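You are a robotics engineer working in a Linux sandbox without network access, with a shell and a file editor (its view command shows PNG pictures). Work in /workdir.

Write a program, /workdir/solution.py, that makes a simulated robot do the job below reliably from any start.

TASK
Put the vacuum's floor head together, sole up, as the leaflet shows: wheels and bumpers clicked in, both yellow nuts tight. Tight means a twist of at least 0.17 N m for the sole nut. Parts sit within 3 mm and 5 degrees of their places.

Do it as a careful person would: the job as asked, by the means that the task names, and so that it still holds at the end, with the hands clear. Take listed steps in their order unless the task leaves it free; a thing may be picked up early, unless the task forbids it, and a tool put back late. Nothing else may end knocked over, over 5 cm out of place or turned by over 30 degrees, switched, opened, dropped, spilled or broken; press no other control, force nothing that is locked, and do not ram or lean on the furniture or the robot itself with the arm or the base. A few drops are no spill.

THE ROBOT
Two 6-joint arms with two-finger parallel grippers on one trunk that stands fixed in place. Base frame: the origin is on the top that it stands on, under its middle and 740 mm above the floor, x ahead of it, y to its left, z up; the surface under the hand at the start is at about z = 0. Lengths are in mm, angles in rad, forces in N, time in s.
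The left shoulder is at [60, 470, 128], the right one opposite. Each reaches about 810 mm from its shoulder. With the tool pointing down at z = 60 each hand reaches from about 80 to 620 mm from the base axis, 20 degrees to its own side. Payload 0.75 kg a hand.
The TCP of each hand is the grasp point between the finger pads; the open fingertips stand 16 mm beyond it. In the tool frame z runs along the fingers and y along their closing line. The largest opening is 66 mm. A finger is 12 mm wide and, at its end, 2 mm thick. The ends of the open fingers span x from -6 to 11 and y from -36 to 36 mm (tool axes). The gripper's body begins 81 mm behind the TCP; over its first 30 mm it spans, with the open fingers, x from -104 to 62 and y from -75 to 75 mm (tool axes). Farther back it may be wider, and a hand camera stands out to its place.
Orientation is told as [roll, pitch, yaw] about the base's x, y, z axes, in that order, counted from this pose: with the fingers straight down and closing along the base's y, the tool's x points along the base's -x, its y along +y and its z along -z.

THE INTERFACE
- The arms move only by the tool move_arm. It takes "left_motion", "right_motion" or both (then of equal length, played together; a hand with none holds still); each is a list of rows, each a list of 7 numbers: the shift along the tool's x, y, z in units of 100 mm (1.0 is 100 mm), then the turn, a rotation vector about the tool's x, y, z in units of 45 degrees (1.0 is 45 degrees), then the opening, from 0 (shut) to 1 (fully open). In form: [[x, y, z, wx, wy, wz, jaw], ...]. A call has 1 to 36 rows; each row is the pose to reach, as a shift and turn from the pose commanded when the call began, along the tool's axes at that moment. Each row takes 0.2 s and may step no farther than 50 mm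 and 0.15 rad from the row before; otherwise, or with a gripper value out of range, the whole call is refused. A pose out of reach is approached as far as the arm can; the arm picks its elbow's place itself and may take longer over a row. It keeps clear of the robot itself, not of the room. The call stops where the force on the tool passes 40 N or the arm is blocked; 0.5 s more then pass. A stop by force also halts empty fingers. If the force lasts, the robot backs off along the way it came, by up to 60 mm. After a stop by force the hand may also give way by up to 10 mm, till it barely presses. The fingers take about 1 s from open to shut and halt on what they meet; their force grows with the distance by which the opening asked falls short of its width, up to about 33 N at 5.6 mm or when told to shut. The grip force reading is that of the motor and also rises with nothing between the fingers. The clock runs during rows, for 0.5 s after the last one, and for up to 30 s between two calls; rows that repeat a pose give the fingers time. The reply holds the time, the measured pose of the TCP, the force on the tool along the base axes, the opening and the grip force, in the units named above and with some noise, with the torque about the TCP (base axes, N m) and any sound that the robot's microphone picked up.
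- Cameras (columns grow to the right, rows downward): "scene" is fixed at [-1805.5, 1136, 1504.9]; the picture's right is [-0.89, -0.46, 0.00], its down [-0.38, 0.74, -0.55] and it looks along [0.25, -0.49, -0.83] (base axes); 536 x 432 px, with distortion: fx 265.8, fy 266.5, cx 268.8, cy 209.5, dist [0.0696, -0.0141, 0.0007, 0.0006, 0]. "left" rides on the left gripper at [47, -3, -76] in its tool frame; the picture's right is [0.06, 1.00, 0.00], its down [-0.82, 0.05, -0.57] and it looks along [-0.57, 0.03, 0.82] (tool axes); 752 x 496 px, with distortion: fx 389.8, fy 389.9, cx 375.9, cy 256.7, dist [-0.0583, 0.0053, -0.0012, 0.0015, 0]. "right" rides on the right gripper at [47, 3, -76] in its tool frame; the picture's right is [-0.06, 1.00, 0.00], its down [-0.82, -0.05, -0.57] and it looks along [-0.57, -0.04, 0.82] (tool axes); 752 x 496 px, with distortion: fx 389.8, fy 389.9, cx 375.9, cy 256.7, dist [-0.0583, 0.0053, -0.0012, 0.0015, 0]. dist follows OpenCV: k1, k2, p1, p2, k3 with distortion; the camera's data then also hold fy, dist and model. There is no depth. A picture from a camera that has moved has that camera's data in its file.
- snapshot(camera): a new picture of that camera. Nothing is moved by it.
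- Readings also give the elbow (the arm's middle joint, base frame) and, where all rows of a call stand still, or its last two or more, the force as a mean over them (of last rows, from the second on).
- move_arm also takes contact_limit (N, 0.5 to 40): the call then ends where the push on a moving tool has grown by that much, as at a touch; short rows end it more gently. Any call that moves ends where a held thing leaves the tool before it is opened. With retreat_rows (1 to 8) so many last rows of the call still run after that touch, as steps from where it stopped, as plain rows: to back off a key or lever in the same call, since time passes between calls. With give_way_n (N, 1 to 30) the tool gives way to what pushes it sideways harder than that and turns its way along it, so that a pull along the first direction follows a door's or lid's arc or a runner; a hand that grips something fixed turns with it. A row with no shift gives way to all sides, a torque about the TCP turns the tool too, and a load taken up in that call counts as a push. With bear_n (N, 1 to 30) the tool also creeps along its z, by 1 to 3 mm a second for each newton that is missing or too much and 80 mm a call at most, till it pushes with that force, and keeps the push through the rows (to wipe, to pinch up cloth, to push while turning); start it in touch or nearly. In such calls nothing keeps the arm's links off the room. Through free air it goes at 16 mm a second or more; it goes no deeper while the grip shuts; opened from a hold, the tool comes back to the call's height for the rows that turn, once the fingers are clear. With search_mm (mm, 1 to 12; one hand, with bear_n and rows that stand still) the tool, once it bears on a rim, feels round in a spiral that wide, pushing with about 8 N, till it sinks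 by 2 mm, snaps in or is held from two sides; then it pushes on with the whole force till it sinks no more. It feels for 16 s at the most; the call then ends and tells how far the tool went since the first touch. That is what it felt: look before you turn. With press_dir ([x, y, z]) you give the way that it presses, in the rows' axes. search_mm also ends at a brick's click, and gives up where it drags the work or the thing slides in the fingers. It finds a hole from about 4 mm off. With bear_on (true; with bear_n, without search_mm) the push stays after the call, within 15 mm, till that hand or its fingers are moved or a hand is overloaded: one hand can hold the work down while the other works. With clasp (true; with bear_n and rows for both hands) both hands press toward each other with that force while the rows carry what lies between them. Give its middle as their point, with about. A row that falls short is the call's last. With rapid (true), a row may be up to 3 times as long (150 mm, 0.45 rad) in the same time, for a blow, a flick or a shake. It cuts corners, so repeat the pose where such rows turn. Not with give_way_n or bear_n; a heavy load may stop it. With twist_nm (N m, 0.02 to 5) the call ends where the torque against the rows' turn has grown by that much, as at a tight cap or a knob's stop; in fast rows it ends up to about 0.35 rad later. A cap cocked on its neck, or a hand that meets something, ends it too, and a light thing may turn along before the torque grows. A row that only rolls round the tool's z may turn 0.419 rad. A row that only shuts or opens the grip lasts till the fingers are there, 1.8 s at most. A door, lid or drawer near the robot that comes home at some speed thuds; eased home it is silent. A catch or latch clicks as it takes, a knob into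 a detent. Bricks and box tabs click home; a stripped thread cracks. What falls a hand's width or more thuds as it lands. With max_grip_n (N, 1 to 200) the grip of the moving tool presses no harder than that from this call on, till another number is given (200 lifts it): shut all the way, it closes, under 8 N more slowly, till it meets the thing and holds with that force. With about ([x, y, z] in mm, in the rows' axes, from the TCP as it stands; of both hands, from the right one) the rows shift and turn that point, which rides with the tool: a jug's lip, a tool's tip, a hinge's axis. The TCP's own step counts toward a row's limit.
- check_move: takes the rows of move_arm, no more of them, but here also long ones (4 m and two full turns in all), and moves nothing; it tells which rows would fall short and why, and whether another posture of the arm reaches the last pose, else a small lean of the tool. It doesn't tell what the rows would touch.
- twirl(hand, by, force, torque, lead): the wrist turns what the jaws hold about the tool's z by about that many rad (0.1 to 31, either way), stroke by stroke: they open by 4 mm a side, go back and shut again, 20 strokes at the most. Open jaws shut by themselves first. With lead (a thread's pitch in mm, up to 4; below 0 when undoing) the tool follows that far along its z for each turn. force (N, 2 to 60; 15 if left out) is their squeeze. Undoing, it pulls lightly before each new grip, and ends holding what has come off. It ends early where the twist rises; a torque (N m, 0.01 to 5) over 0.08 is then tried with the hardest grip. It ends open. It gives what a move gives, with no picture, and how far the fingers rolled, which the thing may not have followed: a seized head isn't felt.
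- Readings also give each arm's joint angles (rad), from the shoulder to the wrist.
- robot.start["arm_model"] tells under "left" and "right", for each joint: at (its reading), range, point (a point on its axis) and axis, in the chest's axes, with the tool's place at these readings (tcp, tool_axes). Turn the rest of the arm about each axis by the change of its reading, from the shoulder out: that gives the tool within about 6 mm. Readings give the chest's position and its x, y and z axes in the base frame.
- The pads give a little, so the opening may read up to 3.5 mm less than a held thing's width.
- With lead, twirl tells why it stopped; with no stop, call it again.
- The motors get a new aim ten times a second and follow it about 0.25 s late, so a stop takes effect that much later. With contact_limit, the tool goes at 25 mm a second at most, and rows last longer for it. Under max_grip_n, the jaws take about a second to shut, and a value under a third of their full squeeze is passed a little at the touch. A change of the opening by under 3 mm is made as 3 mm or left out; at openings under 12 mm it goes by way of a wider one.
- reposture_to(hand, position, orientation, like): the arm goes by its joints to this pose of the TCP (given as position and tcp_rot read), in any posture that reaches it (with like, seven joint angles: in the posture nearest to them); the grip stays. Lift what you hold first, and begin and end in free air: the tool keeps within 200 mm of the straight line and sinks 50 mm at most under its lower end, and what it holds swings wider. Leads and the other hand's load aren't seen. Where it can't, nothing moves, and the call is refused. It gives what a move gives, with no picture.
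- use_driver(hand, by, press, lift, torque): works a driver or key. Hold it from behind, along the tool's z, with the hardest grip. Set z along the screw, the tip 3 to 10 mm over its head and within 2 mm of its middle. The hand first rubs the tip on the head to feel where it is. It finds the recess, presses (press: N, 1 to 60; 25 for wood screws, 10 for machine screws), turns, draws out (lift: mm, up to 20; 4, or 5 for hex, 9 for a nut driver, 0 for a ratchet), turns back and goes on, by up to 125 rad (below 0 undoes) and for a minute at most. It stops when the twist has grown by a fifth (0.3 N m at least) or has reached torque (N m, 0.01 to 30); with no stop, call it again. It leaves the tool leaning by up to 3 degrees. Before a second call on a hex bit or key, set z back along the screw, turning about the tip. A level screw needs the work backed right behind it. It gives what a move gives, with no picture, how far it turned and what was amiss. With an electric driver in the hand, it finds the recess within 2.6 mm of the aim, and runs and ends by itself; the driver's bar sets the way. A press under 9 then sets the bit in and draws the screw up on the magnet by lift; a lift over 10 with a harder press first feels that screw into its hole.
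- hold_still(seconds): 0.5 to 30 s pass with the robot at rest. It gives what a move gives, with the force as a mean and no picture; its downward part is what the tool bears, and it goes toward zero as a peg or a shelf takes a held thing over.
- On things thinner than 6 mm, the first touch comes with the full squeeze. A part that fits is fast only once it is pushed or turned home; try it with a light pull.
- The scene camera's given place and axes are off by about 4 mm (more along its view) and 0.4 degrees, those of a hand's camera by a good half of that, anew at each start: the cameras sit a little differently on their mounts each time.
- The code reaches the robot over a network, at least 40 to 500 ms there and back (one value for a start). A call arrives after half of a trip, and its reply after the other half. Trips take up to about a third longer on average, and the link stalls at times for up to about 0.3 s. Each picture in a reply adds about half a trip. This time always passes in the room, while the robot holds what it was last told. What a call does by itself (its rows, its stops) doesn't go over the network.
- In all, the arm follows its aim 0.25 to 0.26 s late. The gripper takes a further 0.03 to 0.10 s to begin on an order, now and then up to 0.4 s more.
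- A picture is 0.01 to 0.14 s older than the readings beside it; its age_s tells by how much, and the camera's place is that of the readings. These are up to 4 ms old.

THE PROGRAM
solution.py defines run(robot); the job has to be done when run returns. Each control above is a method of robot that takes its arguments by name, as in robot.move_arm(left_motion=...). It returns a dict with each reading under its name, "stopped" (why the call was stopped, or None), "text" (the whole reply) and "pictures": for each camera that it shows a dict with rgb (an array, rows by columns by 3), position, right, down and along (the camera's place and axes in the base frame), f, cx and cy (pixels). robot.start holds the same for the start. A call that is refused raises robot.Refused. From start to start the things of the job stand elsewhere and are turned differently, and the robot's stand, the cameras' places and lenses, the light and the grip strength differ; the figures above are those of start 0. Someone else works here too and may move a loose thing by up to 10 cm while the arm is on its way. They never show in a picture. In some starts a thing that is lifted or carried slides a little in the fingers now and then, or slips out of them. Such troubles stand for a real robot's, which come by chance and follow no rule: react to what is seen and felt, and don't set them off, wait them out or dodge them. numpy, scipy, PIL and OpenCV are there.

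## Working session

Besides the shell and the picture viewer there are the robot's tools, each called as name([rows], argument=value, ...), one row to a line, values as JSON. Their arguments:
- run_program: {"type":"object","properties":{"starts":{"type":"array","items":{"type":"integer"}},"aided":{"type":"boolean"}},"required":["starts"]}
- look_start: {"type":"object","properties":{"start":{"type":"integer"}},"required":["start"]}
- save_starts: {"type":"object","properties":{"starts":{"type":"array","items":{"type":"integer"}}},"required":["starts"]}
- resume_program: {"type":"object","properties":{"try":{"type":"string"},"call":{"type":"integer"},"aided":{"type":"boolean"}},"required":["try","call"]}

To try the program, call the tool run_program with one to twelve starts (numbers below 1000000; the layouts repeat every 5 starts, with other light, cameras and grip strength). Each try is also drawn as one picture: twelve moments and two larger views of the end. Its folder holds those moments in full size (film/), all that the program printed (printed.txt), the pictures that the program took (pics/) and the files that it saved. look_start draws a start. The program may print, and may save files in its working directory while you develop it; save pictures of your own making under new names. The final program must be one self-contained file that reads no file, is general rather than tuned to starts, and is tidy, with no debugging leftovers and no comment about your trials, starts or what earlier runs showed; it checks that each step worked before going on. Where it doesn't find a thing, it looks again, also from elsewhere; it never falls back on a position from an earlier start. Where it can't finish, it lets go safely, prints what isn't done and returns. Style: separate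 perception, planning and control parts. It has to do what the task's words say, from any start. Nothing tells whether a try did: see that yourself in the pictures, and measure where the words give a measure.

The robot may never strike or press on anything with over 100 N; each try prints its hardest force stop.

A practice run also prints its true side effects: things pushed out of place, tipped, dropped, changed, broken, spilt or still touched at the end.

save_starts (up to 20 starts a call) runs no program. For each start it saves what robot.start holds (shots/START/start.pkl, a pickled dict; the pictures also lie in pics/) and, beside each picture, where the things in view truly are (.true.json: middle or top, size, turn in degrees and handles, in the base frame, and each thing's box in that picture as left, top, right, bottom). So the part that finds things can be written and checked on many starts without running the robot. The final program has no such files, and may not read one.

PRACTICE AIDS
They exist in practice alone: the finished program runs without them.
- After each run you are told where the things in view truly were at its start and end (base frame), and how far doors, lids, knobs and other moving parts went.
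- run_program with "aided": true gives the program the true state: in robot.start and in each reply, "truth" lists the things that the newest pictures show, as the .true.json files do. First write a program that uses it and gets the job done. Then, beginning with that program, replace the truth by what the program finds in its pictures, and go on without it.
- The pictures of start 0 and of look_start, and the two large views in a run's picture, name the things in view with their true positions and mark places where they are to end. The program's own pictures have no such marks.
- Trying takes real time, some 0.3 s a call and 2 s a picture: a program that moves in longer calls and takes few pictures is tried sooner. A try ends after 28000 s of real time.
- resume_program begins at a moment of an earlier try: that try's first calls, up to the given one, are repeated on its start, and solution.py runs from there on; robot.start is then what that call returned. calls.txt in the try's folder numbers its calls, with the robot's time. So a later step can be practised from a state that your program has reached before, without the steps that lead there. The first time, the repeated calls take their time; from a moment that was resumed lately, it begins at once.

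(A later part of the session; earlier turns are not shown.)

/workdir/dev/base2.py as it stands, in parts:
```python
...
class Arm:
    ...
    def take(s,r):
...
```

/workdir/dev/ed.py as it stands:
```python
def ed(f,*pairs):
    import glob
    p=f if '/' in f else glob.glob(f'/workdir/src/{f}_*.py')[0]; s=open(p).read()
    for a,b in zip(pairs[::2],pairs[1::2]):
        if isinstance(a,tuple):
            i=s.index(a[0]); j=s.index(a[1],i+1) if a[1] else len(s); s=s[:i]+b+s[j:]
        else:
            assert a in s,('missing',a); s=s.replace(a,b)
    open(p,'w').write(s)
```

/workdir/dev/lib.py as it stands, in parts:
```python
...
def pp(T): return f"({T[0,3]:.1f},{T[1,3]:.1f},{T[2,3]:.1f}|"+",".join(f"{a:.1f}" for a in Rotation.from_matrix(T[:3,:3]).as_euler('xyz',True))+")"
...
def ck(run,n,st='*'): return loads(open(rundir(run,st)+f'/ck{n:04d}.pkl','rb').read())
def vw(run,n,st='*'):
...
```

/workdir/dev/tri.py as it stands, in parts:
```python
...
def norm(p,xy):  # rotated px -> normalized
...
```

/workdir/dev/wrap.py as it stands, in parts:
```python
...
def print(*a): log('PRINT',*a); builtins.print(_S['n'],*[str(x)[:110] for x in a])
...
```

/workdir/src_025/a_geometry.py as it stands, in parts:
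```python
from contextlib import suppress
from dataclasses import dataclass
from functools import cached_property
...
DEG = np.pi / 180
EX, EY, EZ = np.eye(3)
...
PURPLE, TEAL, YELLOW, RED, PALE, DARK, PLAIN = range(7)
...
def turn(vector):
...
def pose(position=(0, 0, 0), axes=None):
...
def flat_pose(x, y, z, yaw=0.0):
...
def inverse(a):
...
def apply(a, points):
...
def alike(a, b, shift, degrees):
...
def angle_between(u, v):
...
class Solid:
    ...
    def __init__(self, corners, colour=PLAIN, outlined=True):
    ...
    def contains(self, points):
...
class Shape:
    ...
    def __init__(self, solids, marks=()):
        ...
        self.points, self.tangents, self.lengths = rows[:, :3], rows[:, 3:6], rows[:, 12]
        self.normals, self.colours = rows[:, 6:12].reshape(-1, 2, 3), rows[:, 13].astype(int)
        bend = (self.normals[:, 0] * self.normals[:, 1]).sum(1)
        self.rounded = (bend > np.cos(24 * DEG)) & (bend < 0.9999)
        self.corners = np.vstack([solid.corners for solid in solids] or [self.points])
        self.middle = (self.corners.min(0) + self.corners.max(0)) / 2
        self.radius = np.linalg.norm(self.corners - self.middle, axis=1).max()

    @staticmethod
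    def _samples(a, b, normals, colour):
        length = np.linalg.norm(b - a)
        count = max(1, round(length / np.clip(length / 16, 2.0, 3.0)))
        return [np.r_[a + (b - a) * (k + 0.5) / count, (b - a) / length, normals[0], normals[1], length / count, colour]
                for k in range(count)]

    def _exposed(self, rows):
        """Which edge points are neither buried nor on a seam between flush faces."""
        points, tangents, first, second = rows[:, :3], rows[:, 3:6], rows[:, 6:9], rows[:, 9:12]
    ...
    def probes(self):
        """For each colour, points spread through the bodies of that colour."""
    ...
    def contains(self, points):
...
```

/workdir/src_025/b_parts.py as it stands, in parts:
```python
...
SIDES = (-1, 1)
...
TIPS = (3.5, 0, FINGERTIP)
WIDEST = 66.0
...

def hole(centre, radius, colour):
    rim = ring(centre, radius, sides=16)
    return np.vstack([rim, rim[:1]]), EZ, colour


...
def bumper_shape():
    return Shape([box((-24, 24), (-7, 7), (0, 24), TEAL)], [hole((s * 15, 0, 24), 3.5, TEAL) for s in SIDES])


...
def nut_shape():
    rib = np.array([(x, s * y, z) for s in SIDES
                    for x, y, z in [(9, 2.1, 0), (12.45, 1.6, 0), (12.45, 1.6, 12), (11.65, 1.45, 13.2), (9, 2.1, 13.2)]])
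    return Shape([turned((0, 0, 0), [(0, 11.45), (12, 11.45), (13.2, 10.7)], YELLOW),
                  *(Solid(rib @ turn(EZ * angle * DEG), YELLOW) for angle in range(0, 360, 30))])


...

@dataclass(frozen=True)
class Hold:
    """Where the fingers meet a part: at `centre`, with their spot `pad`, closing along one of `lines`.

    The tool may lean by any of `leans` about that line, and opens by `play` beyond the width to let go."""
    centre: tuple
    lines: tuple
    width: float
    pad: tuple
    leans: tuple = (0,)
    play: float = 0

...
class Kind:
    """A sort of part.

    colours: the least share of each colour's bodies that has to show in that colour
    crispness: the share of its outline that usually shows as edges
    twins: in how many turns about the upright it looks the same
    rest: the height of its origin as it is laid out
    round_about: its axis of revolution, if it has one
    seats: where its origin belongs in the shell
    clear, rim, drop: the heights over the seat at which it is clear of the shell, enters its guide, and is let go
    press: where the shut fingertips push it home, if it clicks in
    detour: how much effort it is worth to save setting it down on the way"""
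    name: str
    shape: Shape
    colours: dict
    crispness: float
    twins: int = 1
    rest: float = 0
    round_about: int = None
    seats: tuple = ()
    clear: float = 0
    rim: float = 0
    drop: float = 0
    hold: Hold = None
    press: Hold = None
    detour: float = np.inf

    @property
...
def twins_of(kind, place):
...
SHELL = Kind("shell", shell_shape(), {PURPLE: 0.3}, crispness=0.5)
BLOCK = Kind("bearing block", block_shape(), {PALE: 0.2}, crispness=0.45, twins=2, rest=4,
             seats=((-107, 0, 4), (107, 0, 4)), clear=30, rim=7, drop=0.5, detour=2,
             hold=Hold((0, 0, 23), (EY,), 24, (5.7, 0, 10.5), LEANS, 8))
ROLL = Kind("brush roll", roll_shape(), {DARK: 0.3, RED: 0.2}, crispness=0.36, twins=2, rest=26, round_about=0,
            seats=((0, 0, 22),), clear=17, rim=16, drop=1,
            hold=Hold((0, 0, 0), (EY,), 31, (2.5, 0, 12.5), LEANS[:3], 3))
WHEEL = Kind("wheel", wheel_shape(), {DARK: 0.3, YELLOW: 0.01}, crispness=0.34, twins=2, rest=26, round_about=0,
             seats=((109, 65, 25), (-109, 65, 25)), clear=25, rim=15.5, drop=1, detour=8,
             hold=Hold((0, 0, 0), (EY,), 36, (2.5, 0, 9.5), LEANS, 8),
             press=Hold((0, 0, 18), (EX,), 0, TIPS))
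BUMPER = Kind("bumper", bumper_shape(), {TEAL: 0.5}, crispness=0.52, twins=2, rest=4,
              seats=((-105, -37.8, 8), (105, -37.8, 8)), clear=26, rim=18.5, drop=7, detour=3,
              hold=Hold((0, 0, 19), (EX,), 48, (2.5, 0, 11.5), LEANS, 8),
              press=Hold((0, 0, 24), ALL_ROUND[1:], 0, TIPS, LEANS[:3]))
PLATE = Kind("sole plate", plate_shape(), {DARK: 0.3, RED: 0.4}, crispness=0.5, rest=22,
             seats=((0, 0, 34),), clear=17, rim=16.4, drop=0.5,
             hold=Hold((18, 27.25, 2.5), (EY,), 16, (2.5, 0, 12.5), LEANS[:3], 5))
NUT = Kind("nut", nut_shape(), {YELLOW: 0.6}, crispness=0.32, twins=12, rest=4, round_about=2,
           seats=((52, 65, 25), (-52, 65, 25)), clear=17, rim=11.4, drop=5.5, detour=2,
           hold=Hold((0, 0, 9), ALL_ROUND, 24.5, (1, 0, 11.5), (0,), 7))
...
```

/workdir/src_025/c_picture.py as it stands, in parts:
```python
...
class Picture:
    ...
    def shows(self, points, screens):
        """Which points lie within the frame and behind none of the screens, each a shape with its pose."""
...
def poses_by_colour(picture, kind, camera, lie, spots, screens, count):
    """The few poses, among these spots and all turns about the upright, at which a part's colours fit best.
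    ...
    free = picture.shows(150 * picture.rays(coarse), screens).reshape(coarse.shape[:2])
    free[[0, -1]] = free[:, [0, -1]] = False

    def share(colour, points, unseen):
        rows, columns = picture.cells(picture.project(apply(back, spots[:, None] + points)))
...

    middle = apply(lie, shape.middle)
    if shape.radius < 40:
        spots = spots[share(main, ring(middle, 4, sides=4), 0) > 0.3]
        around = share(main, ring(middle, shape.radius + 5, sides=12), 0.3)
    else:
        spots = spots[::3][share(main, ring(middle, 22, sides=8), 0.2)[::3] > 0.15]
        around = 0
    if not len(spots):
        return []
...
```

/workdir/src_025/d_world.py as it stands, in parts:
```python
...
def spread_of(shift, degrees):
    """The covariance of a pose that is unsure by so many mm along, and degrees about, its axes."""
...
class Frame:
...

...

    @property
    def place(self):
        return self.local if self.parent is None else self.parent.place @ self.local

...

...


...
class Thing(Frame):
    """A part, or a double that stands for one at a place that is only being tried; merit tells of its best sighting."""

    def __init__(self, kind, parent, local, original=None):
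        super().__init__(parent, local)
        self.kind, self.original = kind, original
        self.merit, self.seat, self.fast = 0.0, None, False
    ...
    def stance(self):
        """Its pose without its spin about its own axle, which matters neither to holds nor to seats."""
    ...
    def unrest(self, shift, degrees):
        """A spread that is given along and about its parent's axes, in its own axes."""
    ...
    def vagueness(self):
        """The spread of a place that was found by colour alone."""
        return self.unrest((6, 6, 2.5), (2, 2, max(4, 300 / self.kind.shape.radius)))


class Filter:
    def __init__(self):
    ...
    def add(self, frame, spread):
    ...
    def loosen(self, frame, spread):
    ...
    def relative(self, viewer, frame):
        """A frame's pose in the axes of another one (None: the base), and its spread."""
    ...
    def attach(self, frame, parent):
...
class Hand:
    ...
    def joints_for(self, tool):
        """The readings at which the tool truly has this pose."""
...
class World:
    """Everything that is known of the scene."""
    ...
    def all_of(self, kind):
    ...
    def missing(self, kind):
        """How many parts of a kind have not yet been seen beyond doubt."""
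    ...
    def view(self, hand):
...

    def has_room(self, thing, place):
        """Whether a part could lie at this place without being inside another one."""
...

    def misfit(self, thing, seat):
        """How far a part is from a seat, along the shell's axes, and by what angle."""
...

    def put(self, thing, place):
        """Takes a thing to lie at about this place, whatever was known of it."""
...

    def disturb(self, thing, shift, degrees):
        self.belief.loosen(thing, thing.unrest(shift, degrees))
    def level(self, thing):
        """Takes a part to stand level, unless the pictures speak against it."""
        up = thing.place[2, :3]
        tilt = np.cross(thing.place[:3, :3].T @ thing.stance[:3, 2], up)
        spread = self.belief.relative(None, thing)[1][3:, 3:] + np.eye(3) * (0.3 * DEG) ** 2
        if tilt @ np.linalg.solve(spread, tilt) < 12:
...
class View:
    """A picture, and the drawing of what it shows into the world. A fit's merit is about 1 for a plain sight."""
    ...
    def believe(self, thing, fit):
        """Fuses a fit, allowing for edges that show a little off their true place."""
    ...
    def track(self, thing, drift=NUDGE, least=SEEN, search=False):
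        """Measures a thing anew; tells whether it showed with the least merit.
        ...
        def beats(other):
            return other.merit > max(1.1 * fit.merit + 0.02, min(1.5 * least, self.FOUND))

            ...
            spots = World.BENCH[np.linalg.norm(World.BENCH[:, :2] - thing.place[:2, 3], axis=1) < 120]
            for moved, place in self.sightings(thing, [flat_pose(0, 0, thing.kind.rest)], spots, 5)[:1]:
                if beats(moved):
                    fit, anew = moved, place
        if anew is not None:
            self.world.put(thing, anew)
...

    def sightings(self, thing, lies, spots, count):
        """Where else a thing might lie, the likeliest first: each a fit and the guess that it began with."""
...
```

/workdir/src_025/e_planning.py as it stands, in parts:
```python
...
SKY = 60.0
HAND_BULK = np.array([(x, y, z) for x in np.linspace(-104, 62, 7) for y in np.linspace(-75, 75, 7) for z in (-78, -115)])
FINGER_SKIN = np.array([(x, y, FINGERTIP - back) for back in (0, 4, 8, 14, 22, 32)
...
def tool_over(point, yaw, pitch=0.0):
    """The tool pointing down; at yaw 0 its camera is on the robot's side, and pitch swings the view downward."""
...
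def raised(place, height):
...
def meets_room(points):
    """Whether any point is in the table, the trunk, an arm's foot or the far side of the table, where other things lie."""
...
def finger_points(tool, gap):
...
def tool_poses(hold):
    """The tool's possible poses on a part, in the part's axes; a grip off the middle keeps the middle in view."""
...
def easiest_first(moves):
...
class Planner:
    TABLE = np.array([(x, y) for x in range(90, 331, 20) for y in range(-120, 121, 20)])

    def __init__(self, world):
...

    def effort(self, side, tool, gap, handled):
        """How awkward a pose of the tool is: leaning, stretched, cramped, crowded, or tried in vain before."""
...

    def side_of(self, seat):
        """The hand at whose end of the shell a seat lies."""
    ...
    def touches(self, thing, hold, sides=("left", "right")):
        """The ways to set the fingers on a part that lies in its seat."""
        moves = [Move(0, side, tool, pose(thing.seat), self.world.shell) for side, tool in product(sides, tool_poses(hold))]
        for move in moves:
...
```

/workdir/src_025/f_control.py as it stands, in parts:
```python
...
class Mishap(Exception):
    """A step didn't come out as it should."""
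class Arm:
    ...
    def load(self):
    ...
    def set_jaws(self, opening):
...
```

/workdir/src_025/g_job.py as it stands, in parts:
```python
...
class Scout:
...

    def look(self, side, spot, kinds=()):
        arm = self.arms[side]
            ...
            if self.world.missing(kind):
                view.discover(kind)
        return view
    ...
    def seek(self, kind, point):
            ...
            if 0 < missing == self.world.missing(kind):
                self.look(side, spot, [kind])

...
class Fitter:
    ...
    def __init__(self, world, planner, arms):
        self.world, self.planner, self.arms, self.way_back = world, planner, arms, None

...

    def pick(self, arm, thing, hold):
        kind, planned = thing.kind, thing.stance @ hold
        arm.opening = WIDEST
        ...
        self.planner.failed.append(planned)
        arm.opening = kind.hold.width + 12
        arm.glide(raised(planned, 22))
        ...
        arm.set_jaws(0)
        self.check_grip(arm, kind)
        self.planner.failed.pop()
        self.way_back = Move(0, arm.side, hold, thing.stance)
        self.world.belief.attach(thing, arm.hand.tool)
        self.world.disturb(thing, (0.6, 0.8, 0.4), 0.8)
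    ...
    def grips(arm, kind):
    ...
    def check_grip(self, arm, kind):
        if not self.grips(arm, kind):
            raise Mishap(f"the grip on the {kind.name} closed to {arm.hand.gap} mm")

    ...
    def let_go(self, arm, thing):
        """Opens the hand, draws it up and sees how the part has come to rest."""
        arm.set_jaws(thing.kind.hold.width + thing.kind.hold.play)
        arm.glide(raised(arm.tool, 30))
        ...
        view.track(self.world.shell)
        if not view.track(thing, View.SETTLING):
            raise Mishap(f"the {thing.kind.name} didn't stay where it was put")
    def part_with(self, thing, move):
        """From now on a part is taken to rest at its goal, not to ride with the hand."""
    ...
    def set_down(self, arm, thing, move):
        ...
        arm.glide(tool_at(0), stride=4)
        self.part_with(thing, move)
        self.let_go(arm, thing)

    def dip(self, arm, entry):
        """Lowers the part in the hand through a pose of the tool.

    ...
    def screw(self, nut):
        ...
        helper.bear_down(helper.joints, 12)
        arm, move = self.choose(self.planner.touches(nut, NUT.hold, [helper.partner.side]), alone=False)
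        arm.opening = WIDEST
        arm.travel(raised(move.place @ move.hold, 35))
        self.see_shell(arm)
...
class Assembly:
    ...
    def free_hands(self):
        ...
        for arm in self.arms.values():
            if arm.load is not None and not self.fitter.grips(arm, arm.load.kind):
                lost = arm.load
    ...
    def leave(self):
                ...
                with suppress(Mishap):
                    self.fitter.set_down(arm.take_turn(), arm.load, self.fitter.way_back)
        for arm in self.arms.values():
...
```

View /workdir/v/a.png

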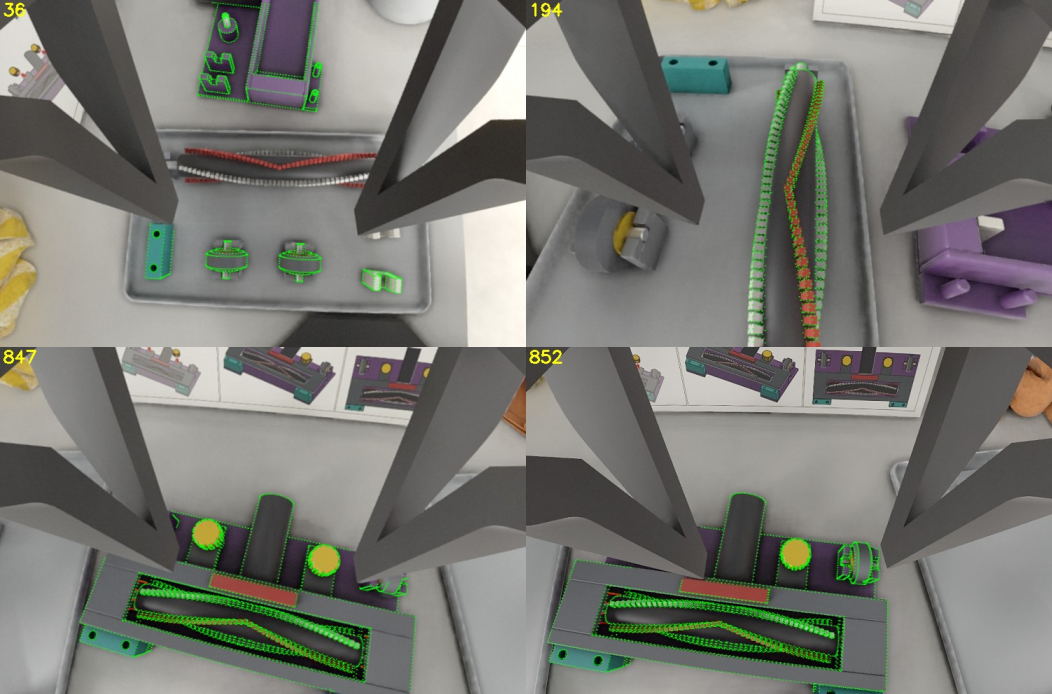

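```bash
cd /workdir
cat > /tmp/e.py <<'E'
exec(open('/workdir/dev/ed.py').read())
ed('b','''    round_about: its axis''','''    falls: the turns, in degrees about its axes, by which it may come to lie after a fall
    round_about: its axis''',
'''    round_about: int = None
''','''    falls: tuple = ()
    round_about: int = None
''',
'''    @property
    def spin''','''    def lying(self, axes, spot=(0, 0, 0)):
        """Its pose with these axes, touching the ground under its middle."""
        corners = self.shape.corners @ axes.T
        return pose(np.subtract(spot, (*(axes @ self.shape.middle)[:2], corners[:, 2].min())), axes)

    @property
    def spin''',
'''crispness=0.45, twins=2, rest=4,
''','''crispness=0.45, twins=2, rest=4,
             falls=(0 * EX, 90 * EX, 90 * EY, 180 * EX),
''',
'''            seats=((0, 0, 22),), clear=17''','''            falls=(0 * EX, 45 * EX, 90 * EX, 135 * EX),
            seats=((0, 0, 22),), clear=17''',
'''             seats=((109, 65, 25)''','''             falls=(0 * EY, 54 * EY),
             seats=((109, 65, 25)''',
'''              seats=((-105, -37.8, 8)''','''              falls=(0 * EX, 90 * EX, 90 * EY),
              seats=((-105, -37.8, 8)''',
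'''             seats=((0, 0, 34),)''','''             falls=(13 * EX,),
             seats=((0, 0, 34),)''',
'''           seats=((52, 65, 25)''','''           falls=(0 * EX, 90 * EX, 180 * EX),
           seats=((52, 65, 25)''',
'for angle in range(0, 360, 30))])','for angle in range(0, 360, 30))],\n                 [hole((0, 0, 0), 3.5, YELLOW, -EZ)])',
'def hole(centre, radius, colour):','def hole(centre, radius, colour, facing=EZ):','rim[:1]]), EZ, colour','rim[:1]]), facing, colour',
'[hole((s * 15, 0, 24), 3.5, TEAL) for s in SIDES])','\n                 [hole((s * 15, 0, 12 + 12 * t), 3.5, TEAL, t * EZ) for s in SIDES for t in SIDES])',
'(0, 24), TEAL)], \n','(0, 24), TEAL)],\n')
ed('c','''    middle = apply(lie, shape.middle)
''','''    middle = apply(lie, shape.middle)
    spots = spots[picture.shows(apply(back, spots + middle) + shape.radius / 2 * EZ, [])]
    if not len(spots):
        return []
''')
ed('d',
'''    def __init__(self, kind, parent, local, original=None):''','''    def __init__(self, kind, parent, local, original=None, fallen=False):''',
'self.kind, self.original = kind, original','self.kind, self.original, self.fallen = kind, original, fallen',
('        return self.unrest((6, 6, 2.5)','class Filter'),'''        yaw = max(4, 300 / self.kind.shape.radius)
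        if not self.fallen:
            return self.unrest((6, 6, 2.5), (2, 2, yaw))
        return self.unrest((6, 6, 5), yaw) + spread_of(0, (15 * (self.kind is ROLL), 0, 0))


''',
('    def has_room','    def misfit'),'''    def has_room(self, thing, place, merit):
        """Whether a part could lie at this place without being inside another one that is better attested."""
        points = apply(place, thing.kind.shape.probes[next(iter(thing.kind.colours))])
        return all(other.kind.shape.contains(apply(inverse(other.place), points)).mean() < 0.06 for other in self.things
                   if thing not in (other, other.parent) and (other.merit >= merit or not other.doubtful))

''',
('    def put(','    def disturb'),'''    def put(self, thing, double):
        """Takes a thing to lie about where its double does, whatever was known of it."""
        if thing not in self.things:
            self.things.append(self.belief.add(thing, 0))
        thing.parent, thing.local = None, double.local
        self.belief.covariance[thing.slot] = self.belief.covariance[:, thing.slot] = 0
        self.belief.loosen(thing, double.vagueness())

''',
('        """Takes a part to stand level','        spread = self.belief.relative(None'),'''        """Takes a part to rest level on one of its faces, unless the pictures speak against it."""
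        up, axes = thing.place[2, :3], thing.stance[:3, :3]
        upright = max([*axes.T, *-axes.T], key=lambda axis: axis[2])
        tilt = np.cross(thing.place[:3, :3].T @ upright, up)
''',
'min(1.5 * least, self.FOUND))','self.SURE if thing.fast else min(1.5 * least, self.FOUND))',
('            for moved, place in self.sightings','        if anew is not None'),'''            for moved, double in self.sightings(thing, spots, 5, True)[:1]:
                if beats(moved):
                    fit, anew = moved, double
''',
('    def sightings',''),'''    def sightings(self, thing, spots, count, fallen):
        """Where else a thing might lie, as it is laid out or also fallen; each is a fit and the double that it began with."""
        kind, back = thing.kind, inverse(self.camera.place)
        fingers = [(shape, back @ frame.place) for shape, frame in self.grippers]
        for other in self.world.all_of(kind):
            if other is not thing and not other.doubtful:
                spots = spots[np.linalg.norm(spots[:, :2] - other.place[:2, 3], axis=1) > 16]
        lies = [flat_pose(0, 0, kind.rest)] + [kind.lying(turn(fall * DEG), 2 * EZ) for fall in kind.falls if fallen]
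        found = []
        for lie in lies:
            for place in poses_by_colour(self.picture, kind, self.camera.place, lie, spots, fingers, count):
                double = Thing(kind, None, place, thing, lie is not lies[0])
                fit = self.fit(double, double.vagueness(), count=2 + double.fallen)
                fit.merit -= 0.05 * double.fallen
                if fit.merit > self.FOUND and self.world.has_room(thing, self.camera.place @ fit.place, fit.merit):
                    found.append((fit, double))
        return sorted(found, key=lambda item: -item[0].merit)

    def discover(self, kind, fallen):
        """Looks for parts of a kind that the world doesn't know of; where there are too many, the least sure ones go."""
        world = self.world
        for fit, double in self.sightings(Thing(kind, None, None), World.BENCH, 3 + 3 * world.missing(kind), fallen):
            thing = Thing(kind, None, None)
            if world.has_room(thing, self.camera.place @ fit.place, fit.merit):
                world.put(thing, double)
                self.believe(thing, fit)
        for rank, thing in enumerate(sorted(world.all_of(kind), key=lambda thing: (thing.seat is None, -thing.merit))):
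            if rank >= kind.count or thing.doubtful and not world.has_room(thing, thing.place, thing.merit):
                world.things.remove(thing)


''')
ed('e','''HAND_BULK = np.array''','''TRAY_HEIGHT = 30.0
HAND_BULK = np.array''',
('@dataclass\nclass Move','    @property'),'''@dataclass
class Move:
    """What one hand is to do with a part: the tool's pose on it, its width there, and its goal in a frame's axes."""
    effort: float
    side: str
    hold: np.ndarray
    width: float
    goal: np.ndarray = None
    frame: Frame = None

''',
('    def effort','    def side_of'),'''    def surroundings(self, thing):
        """Points on all the other things."""
        return np.vstack([apply(other.place, other.kind.shape.points[::8]) for other in self.world.things if other is not thing])

    def effort(self, side, tool, gap, handled):
        """How awkward a pose of the tool is: leaning, stretched, cramped, crowded, or tried in vain before."""
        hand = self.world.hands[side]
        joints, bulk = hand.joints_for(tool), apply(tool, HAND_BULK)
        margin = hand.kinematics.margin(joints)
        if margin < 1 * DEG or meets_room(bulk) or bulk[:, 2].min() < TRAY_HEIGHT:
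            return np.inf
        if bulk[:, 2].min() < SKY:
            others = apply(inverse(tool), self.surroundings(handled))
            if ((others > HAND_BULK.min(0) - 3) & (others < HAND_BULK.max(0) + 3)).all(1).any():
                return np.inf
        wrist = apply(tool, -EZ * hand.kinematics.lengths[2]) - hand.kinematics.shoulder
        fingers = finger_points(tool, gap)
        near = [thing for thing in self.world.things
                if thing is not handled and np.linalg.norm((thing.place - tool)[:3, 3]) < thing.kind.shape.radius + 60]
        crowd = sum(thing.kind.shape.contains(apply(inverse(thing.place), fingers)).sum() for thing in near)
        failures = sum(alike(tool, other, 10, 6) for other in self.failed)
        return ((angle_between(tool[:3, 2], -EZ) / (24 * DEG)) ** 2 + (max(0, np.linalg.norm(wrist) - 530) / 30) ** 2
                + (max(0, 200 - np.hypot(*wrist[:2])) / 70) ** 2 + 0.3 * (joints[5] / np.pi) ** 2
                + max(0, 1 - margin / (8 * DEG)) + 0.5 * crowd + 2 * failures)

    def carries(self, thing, takings, goals, frame=None):
        """Each way of holding a part at each of the goals, with the effort there added."""
        moves = [replace(taking, goal=goal, frame=frame) for taking, goal in product(takings, goals)]
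        for move in moves:
            move.effort += self.effort(move.side, move.place @ move.hold, move.width + thing.kind.hold.play - 2, thing)
        return easiest_first(moves)

    def holds(self, kind):
        return [Move(0, side, tool, kind.hold.width) for side, tool in product(self.world.hands, tool_poses(kind.hold))]

    def tipping_holds(self, thing):
        """Holds of a toppled part that close along the line about which it has to turn, and lean far to either side."""
        axes, shape = thing.stance[:3, :3], thing.kind.shape
        corners, middle = apply(thing.stance, shape.corners), apply(thing.stance, shape.middle)
        holds = []
        for line in [np.cross(axes[:, 2], EZ)] if abs(axes[2, 2]) < 0.9 else axes.T[:2]:
            for side, yaw, lean in product(self.world.hands, (-90, 90), self.TIPPING_LEANS):
                tool = tool_over(middle, np.arctan2(line[1], line[0]) / DEG + yaw, lean) @ pose(4 * EZ - TIPS)
                tool = raised(tool, max(0, corners[:, 2].min() + 3 - finger_points(tool, 0)[:, 2].min()))
                holds.append(Move(0, side, inverse(thing.stance) @ tool, np.ptp(corners @ tool[:3, 1])))
        return [hold for hold in holds if hold.width < WIDEST - 6]

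    def takings(self, thing, holds):
        """The ways in which a part can be, or is, in a hand."""
        if thing.held:
            return [Move(0, side, inverse(thing.stance) @ hand.tool.place, hand.gap + 1)
                    for side, hand in self.world.hands.items() if thing.parent is hand.tool]
        return self.carries(thing, holds, [thing.stance])

    def free_spots(self, thing):
        """A few places on the bare table that both hands reach well."""
        free = self.TABLE[cdist(self.TABLE[:, :2], self.surroundings(thing)[:, :2]).min(1) > thing.kind.shape.radius + 14]
        shoulders = [hand.kinematics.shoulder for hand in self.world.hands.values()]
        spots = []
        for spot in free[np.argsort(cdist(free, shoulders).max(1))]:
            if all(np.linalg.norm(spot - other) > 30 for other in spots):
                spots.append(spot)
        return spots[:8]

    def detours(self, thing, takings, goals):
        """The ways to stand a part on the table so that it is easy to bring to a goal from there."""
        kind, moves = thing.kind, []
        onward = easiest_first(move for hold in self.holds(kind)
                               for move in self.carries(thing, [hold], goals, self.world.shell)[:1])
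        for spot, yaw in product(self.free_spots(thing), range(0, 360, 45)):
            stand = kind.lying(turn(EZ * yaw * DEG), spot)
            for later in self.carries(thing, onward[:12], [stand])[:1]:
                moves += [replace(move, effort=move.effort + later.effort + kind.detour)
                          for move in self.carries(thing, takings, [stand])]
        return moves

    def rightings(self, thing):
        """The ways to turn a toppled part and set it down so that it tips onto its foot or, from its head, onto its side."""
        moves, spots = [], self.free_spots(thing)
        upended = thing.stance[2, 2] < -0.5 or thing.held
        for taking, yaw, lean in product(self.takings(thing, self.tipping_holds(thing)), range(0, 360, 30), self.TIPPING_LEANS):
            axes = tool_over(EZ, yaw, lean)[:3, :3] @ taking.hold[:3, :3].T
            tilt = angle_between(axes[:, 2], EZ) / DEG
            if tilt < 19 or upended and 70 < tilt < 110:
                moves += self.carries(thing, [replace(taking, effort=taking.effort + tilt / 4)],
                                      [thing.kind.lying(axes, spot) for spot in spots])
        return easiest_first(moves)

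    def moves(self, thing, seat):
        """The ways to bring a part to its seat or, where that is awkward, to stand it where it is easier to take."""
        kind, goals = thing.kind, twins_of(thing.kind, pose(seat))
        takings = self.takings(thing, self.holds(kind))
        fitting = [taking for taking in takings if abs(taking.width - kind.hold.width) < 5 and taking.hold[2, 2] < -0.75]
        moves = self.carries(thing, fitting, goals, self.world.shell)
        if takings and min((move.effort for move in moves), default=np.inf) > kind.detour:
            moves += self.detours(thing, takings, goals)
        return easiest_first(moves) or self.rightings(thing)

''',
'''    TABLE = np.array([(x, y) for x in range(90, 331, 20) for y in range(-120, 121, 20)])
''','''    TABLE = np.array([(x, y, 0) for x in range(90, 331, 20) for y in range(-120, 121, 20)])
    TIPPING_LEANS = (-48, -44, -40, -32, 24, 28, 32, 36)
''',
'Move(0, side, tool, pose(thing.seat), self.world.shell) for side, tool in product(sides, tool_poses(hold))]','Move(0, side, tool, hold.width, pose(thing.seat), self.world.shell)\n                 for side, tool in product(sides, tool_poses(hold))]')
ed('a','import dataclass','import dataclass, replace')
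ed('g','def look(self, side, spot, kinds=()):','def look(self, side, spot, kinds=(), fallen=False):','view.discover(kind)','view.discover(kind, fallen)',
'self.look(side, spot, [kind])','self.look(side, spot, [kind], fallen=True)',
'''    def pick(self, arm, thing, hold):
        kind, planned = thing.kind, thing.stance @ hold''','''    def pick(self, arm, thing, move):
        kind, hold, planned = thing.kind, move.hold, thing.stance @ move.hold''',
'arm.opening = kind.hold.width + 12','arm.opening = min(move.width + 12, WIDEST)',
('        self.check_grip(arm, kind)\n        self.planner','        self.world.belief.attach(thing, arm.hand.tool)'),'''        self.taking = replace(move, goal=thing.stance, frame=None)
        self.check_grip(arm, kind)
        self.planner.failed.pop()
''',
('    @staticmethod\n    def grips','            raise Mishap(f"the grip'),'''    def grips(self, arm):
        return arm.opening == 0 and -4.5 < arm.hand.gap - self.taking.width < 3

    def check_grip(self, arm, kind):
        if not self.grips(arm):
''',
'self.arms, self.way_back = world','self.arms, self.taking = world','self.fitter.way_back','self.fitter.taking','grips(arm, arm.load.kind)','grips(arm)',
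'arm.set_jaws(thing.kind.hold.width + thing.kind.hold.play)','arm.set_jaws(self.taking.width + thing.kind.hold.play)',
'if not view.track(thing, View.SETTLING):','if not view.track(thing, View.SETTLING, search=thing.parent is None):',
'''        self.part_with(thing, move)
        self.let_go(arm, thing)

    def dip''','''        self.part_with(thing, move)
        self.world.disturb(thing, 2 * np.linalg.norm(move.goal[:2, 2]), 0)
        self.let_go(arm, thing)

    def dip''',
'''alone=False)
''','''alone=False)
        self.taking = move
''')
ed('g','''        self.world.disturb(thing, 2 * np.linalg.norm(move.goal[:2, 2]), 0)
''','')
E
python3 /tmp/e.py; sed -i '$a Thing.fallen=False' dev/lib.py; cat > /tmp/t.py <<'E'
exec(open('/workdir/dev/lib.py').read())
for n in (36,39,42):
    v=vw(25,n,11); W=v.world; t0=time.time(); v.discover(ROLL,False); print([(pp(t.place),round(t.merit,2)) for t in W.all_of(ROLL)],round(time.time()-t0,1))
J=ck(25,42,11); W=J.world
for kind in (BLOCK,WHEEL,BUMPER,NUT):
    t=W.all_of(kind)[0]; P=t.local
    for f in kind.falls:
        out=[]; t0=time.time()
        for yaw in range(0,360,60):
            t.local=kind.lying(turn(EZ*yaw*DEG)@turn(f*DEG),(P[0,3]+20,P[1,3]*.9,4)); m=J.planner.moves(t,kind.seats[0])
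            out.append(f"{m[0].effort:.1f}{'S' if m[0].frame else 'T'}{angle_between(m[0].goal[:3,2],EZ)/DEG:.0f}/{len(m)}" if m else '-')
        print(kind.name,f,*out,round((time.time()-t0)/6,1))
    t.local=P
E
python3 /tmp/t.py
```

```text
[('(141.8,231.9,25.8|0.6,0.3,1.2)', np.float64(0.87))] 3.9
[('(140.4,233.5,25.3|0.9,0.8,1.0)', np.float64(1.25))] 3.3
[('(140.4,233.2,25.2|0.5,0.2,1.5)', np.float64(1.22))] 3.7
bearing block [0. 0. 0.] 0.2S0/32 0.1S0/18 3.1S0/288 0.2S0/32 0.1S0/18 3.1S0/288 0.1
bearing block [90.  0.  0.] 11.9T10/123 12.0T14/67 9.5T14/67 - 12.8T10/282 8.9T10/282 0.2
bearing block [ 0. 90.  0.] 10.3T18/55 - - 10.7T14/266 9.2T14/105 14.2T14/125 0.1
bearing block [180.   0.   0.] 32.2T104/306 31.7T104/358 31.6T104/460 32.2T104/306 31.7T104/358 31.6T104/460 0.5
wheel [0. 0. 0.] 0.8S0/22 0.8S0/22 0.8S0/14 0.8S0/22 0.8S0/22 0.8S0/14 0.0
wheel [ 0. 54.  0.] 2.6S0/6 2.6S0/6 3.2S0/6 2.6S0/5 2.6S0/5 2.6S0/2 0.0
bumper [0. 0. 0.] 7.4T0/262 4.3T0/524 4.5T0/524 7.4T0/262 4.3T0/524 4.5T0/524 0.3
bumper [90.  0.  0.] - 8.8T10/261 8.4T10/261 9.4T10/104 8.4T10/261 8.9T10/261 0.2
bumper [ 0. 90.  0.] 10.4T6/401 9.4T6/401 10.4T6/401 9.9T6/401 - - 0.2
nut [0. 0. 0.] 0.0S0/132 0.0S0/132 0.0S0/132 0.0S0/132 0.0S0/132 0.0S0/132 0.0
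nut [90.  0.  0.] - 9.7T14/174 9.2T14/174 10.2T14/61 9.7T14/174 - 0.2
nut [180.   0.   0.] 30.9T100/587 30.9T100/665 30.9T100/744 30.9T100/587 30.9T100/665 30.9T100/744 0.7
```

```bash
cd /workdir && ls && wc -l src/*.py
```

```text
build.py
dev
lg.sh
ov.py
pics
runs
shots
solution.py
src
src_023
src_025
start0
v
  219 src/a_geometry.py
  195 src/b_parts.py
  272 src/c_picture.py
  394 src/d_world.py
  240 src/e_planning.py
  165 src/f_control.py
  442 src/g_job.py
 1927 total
```

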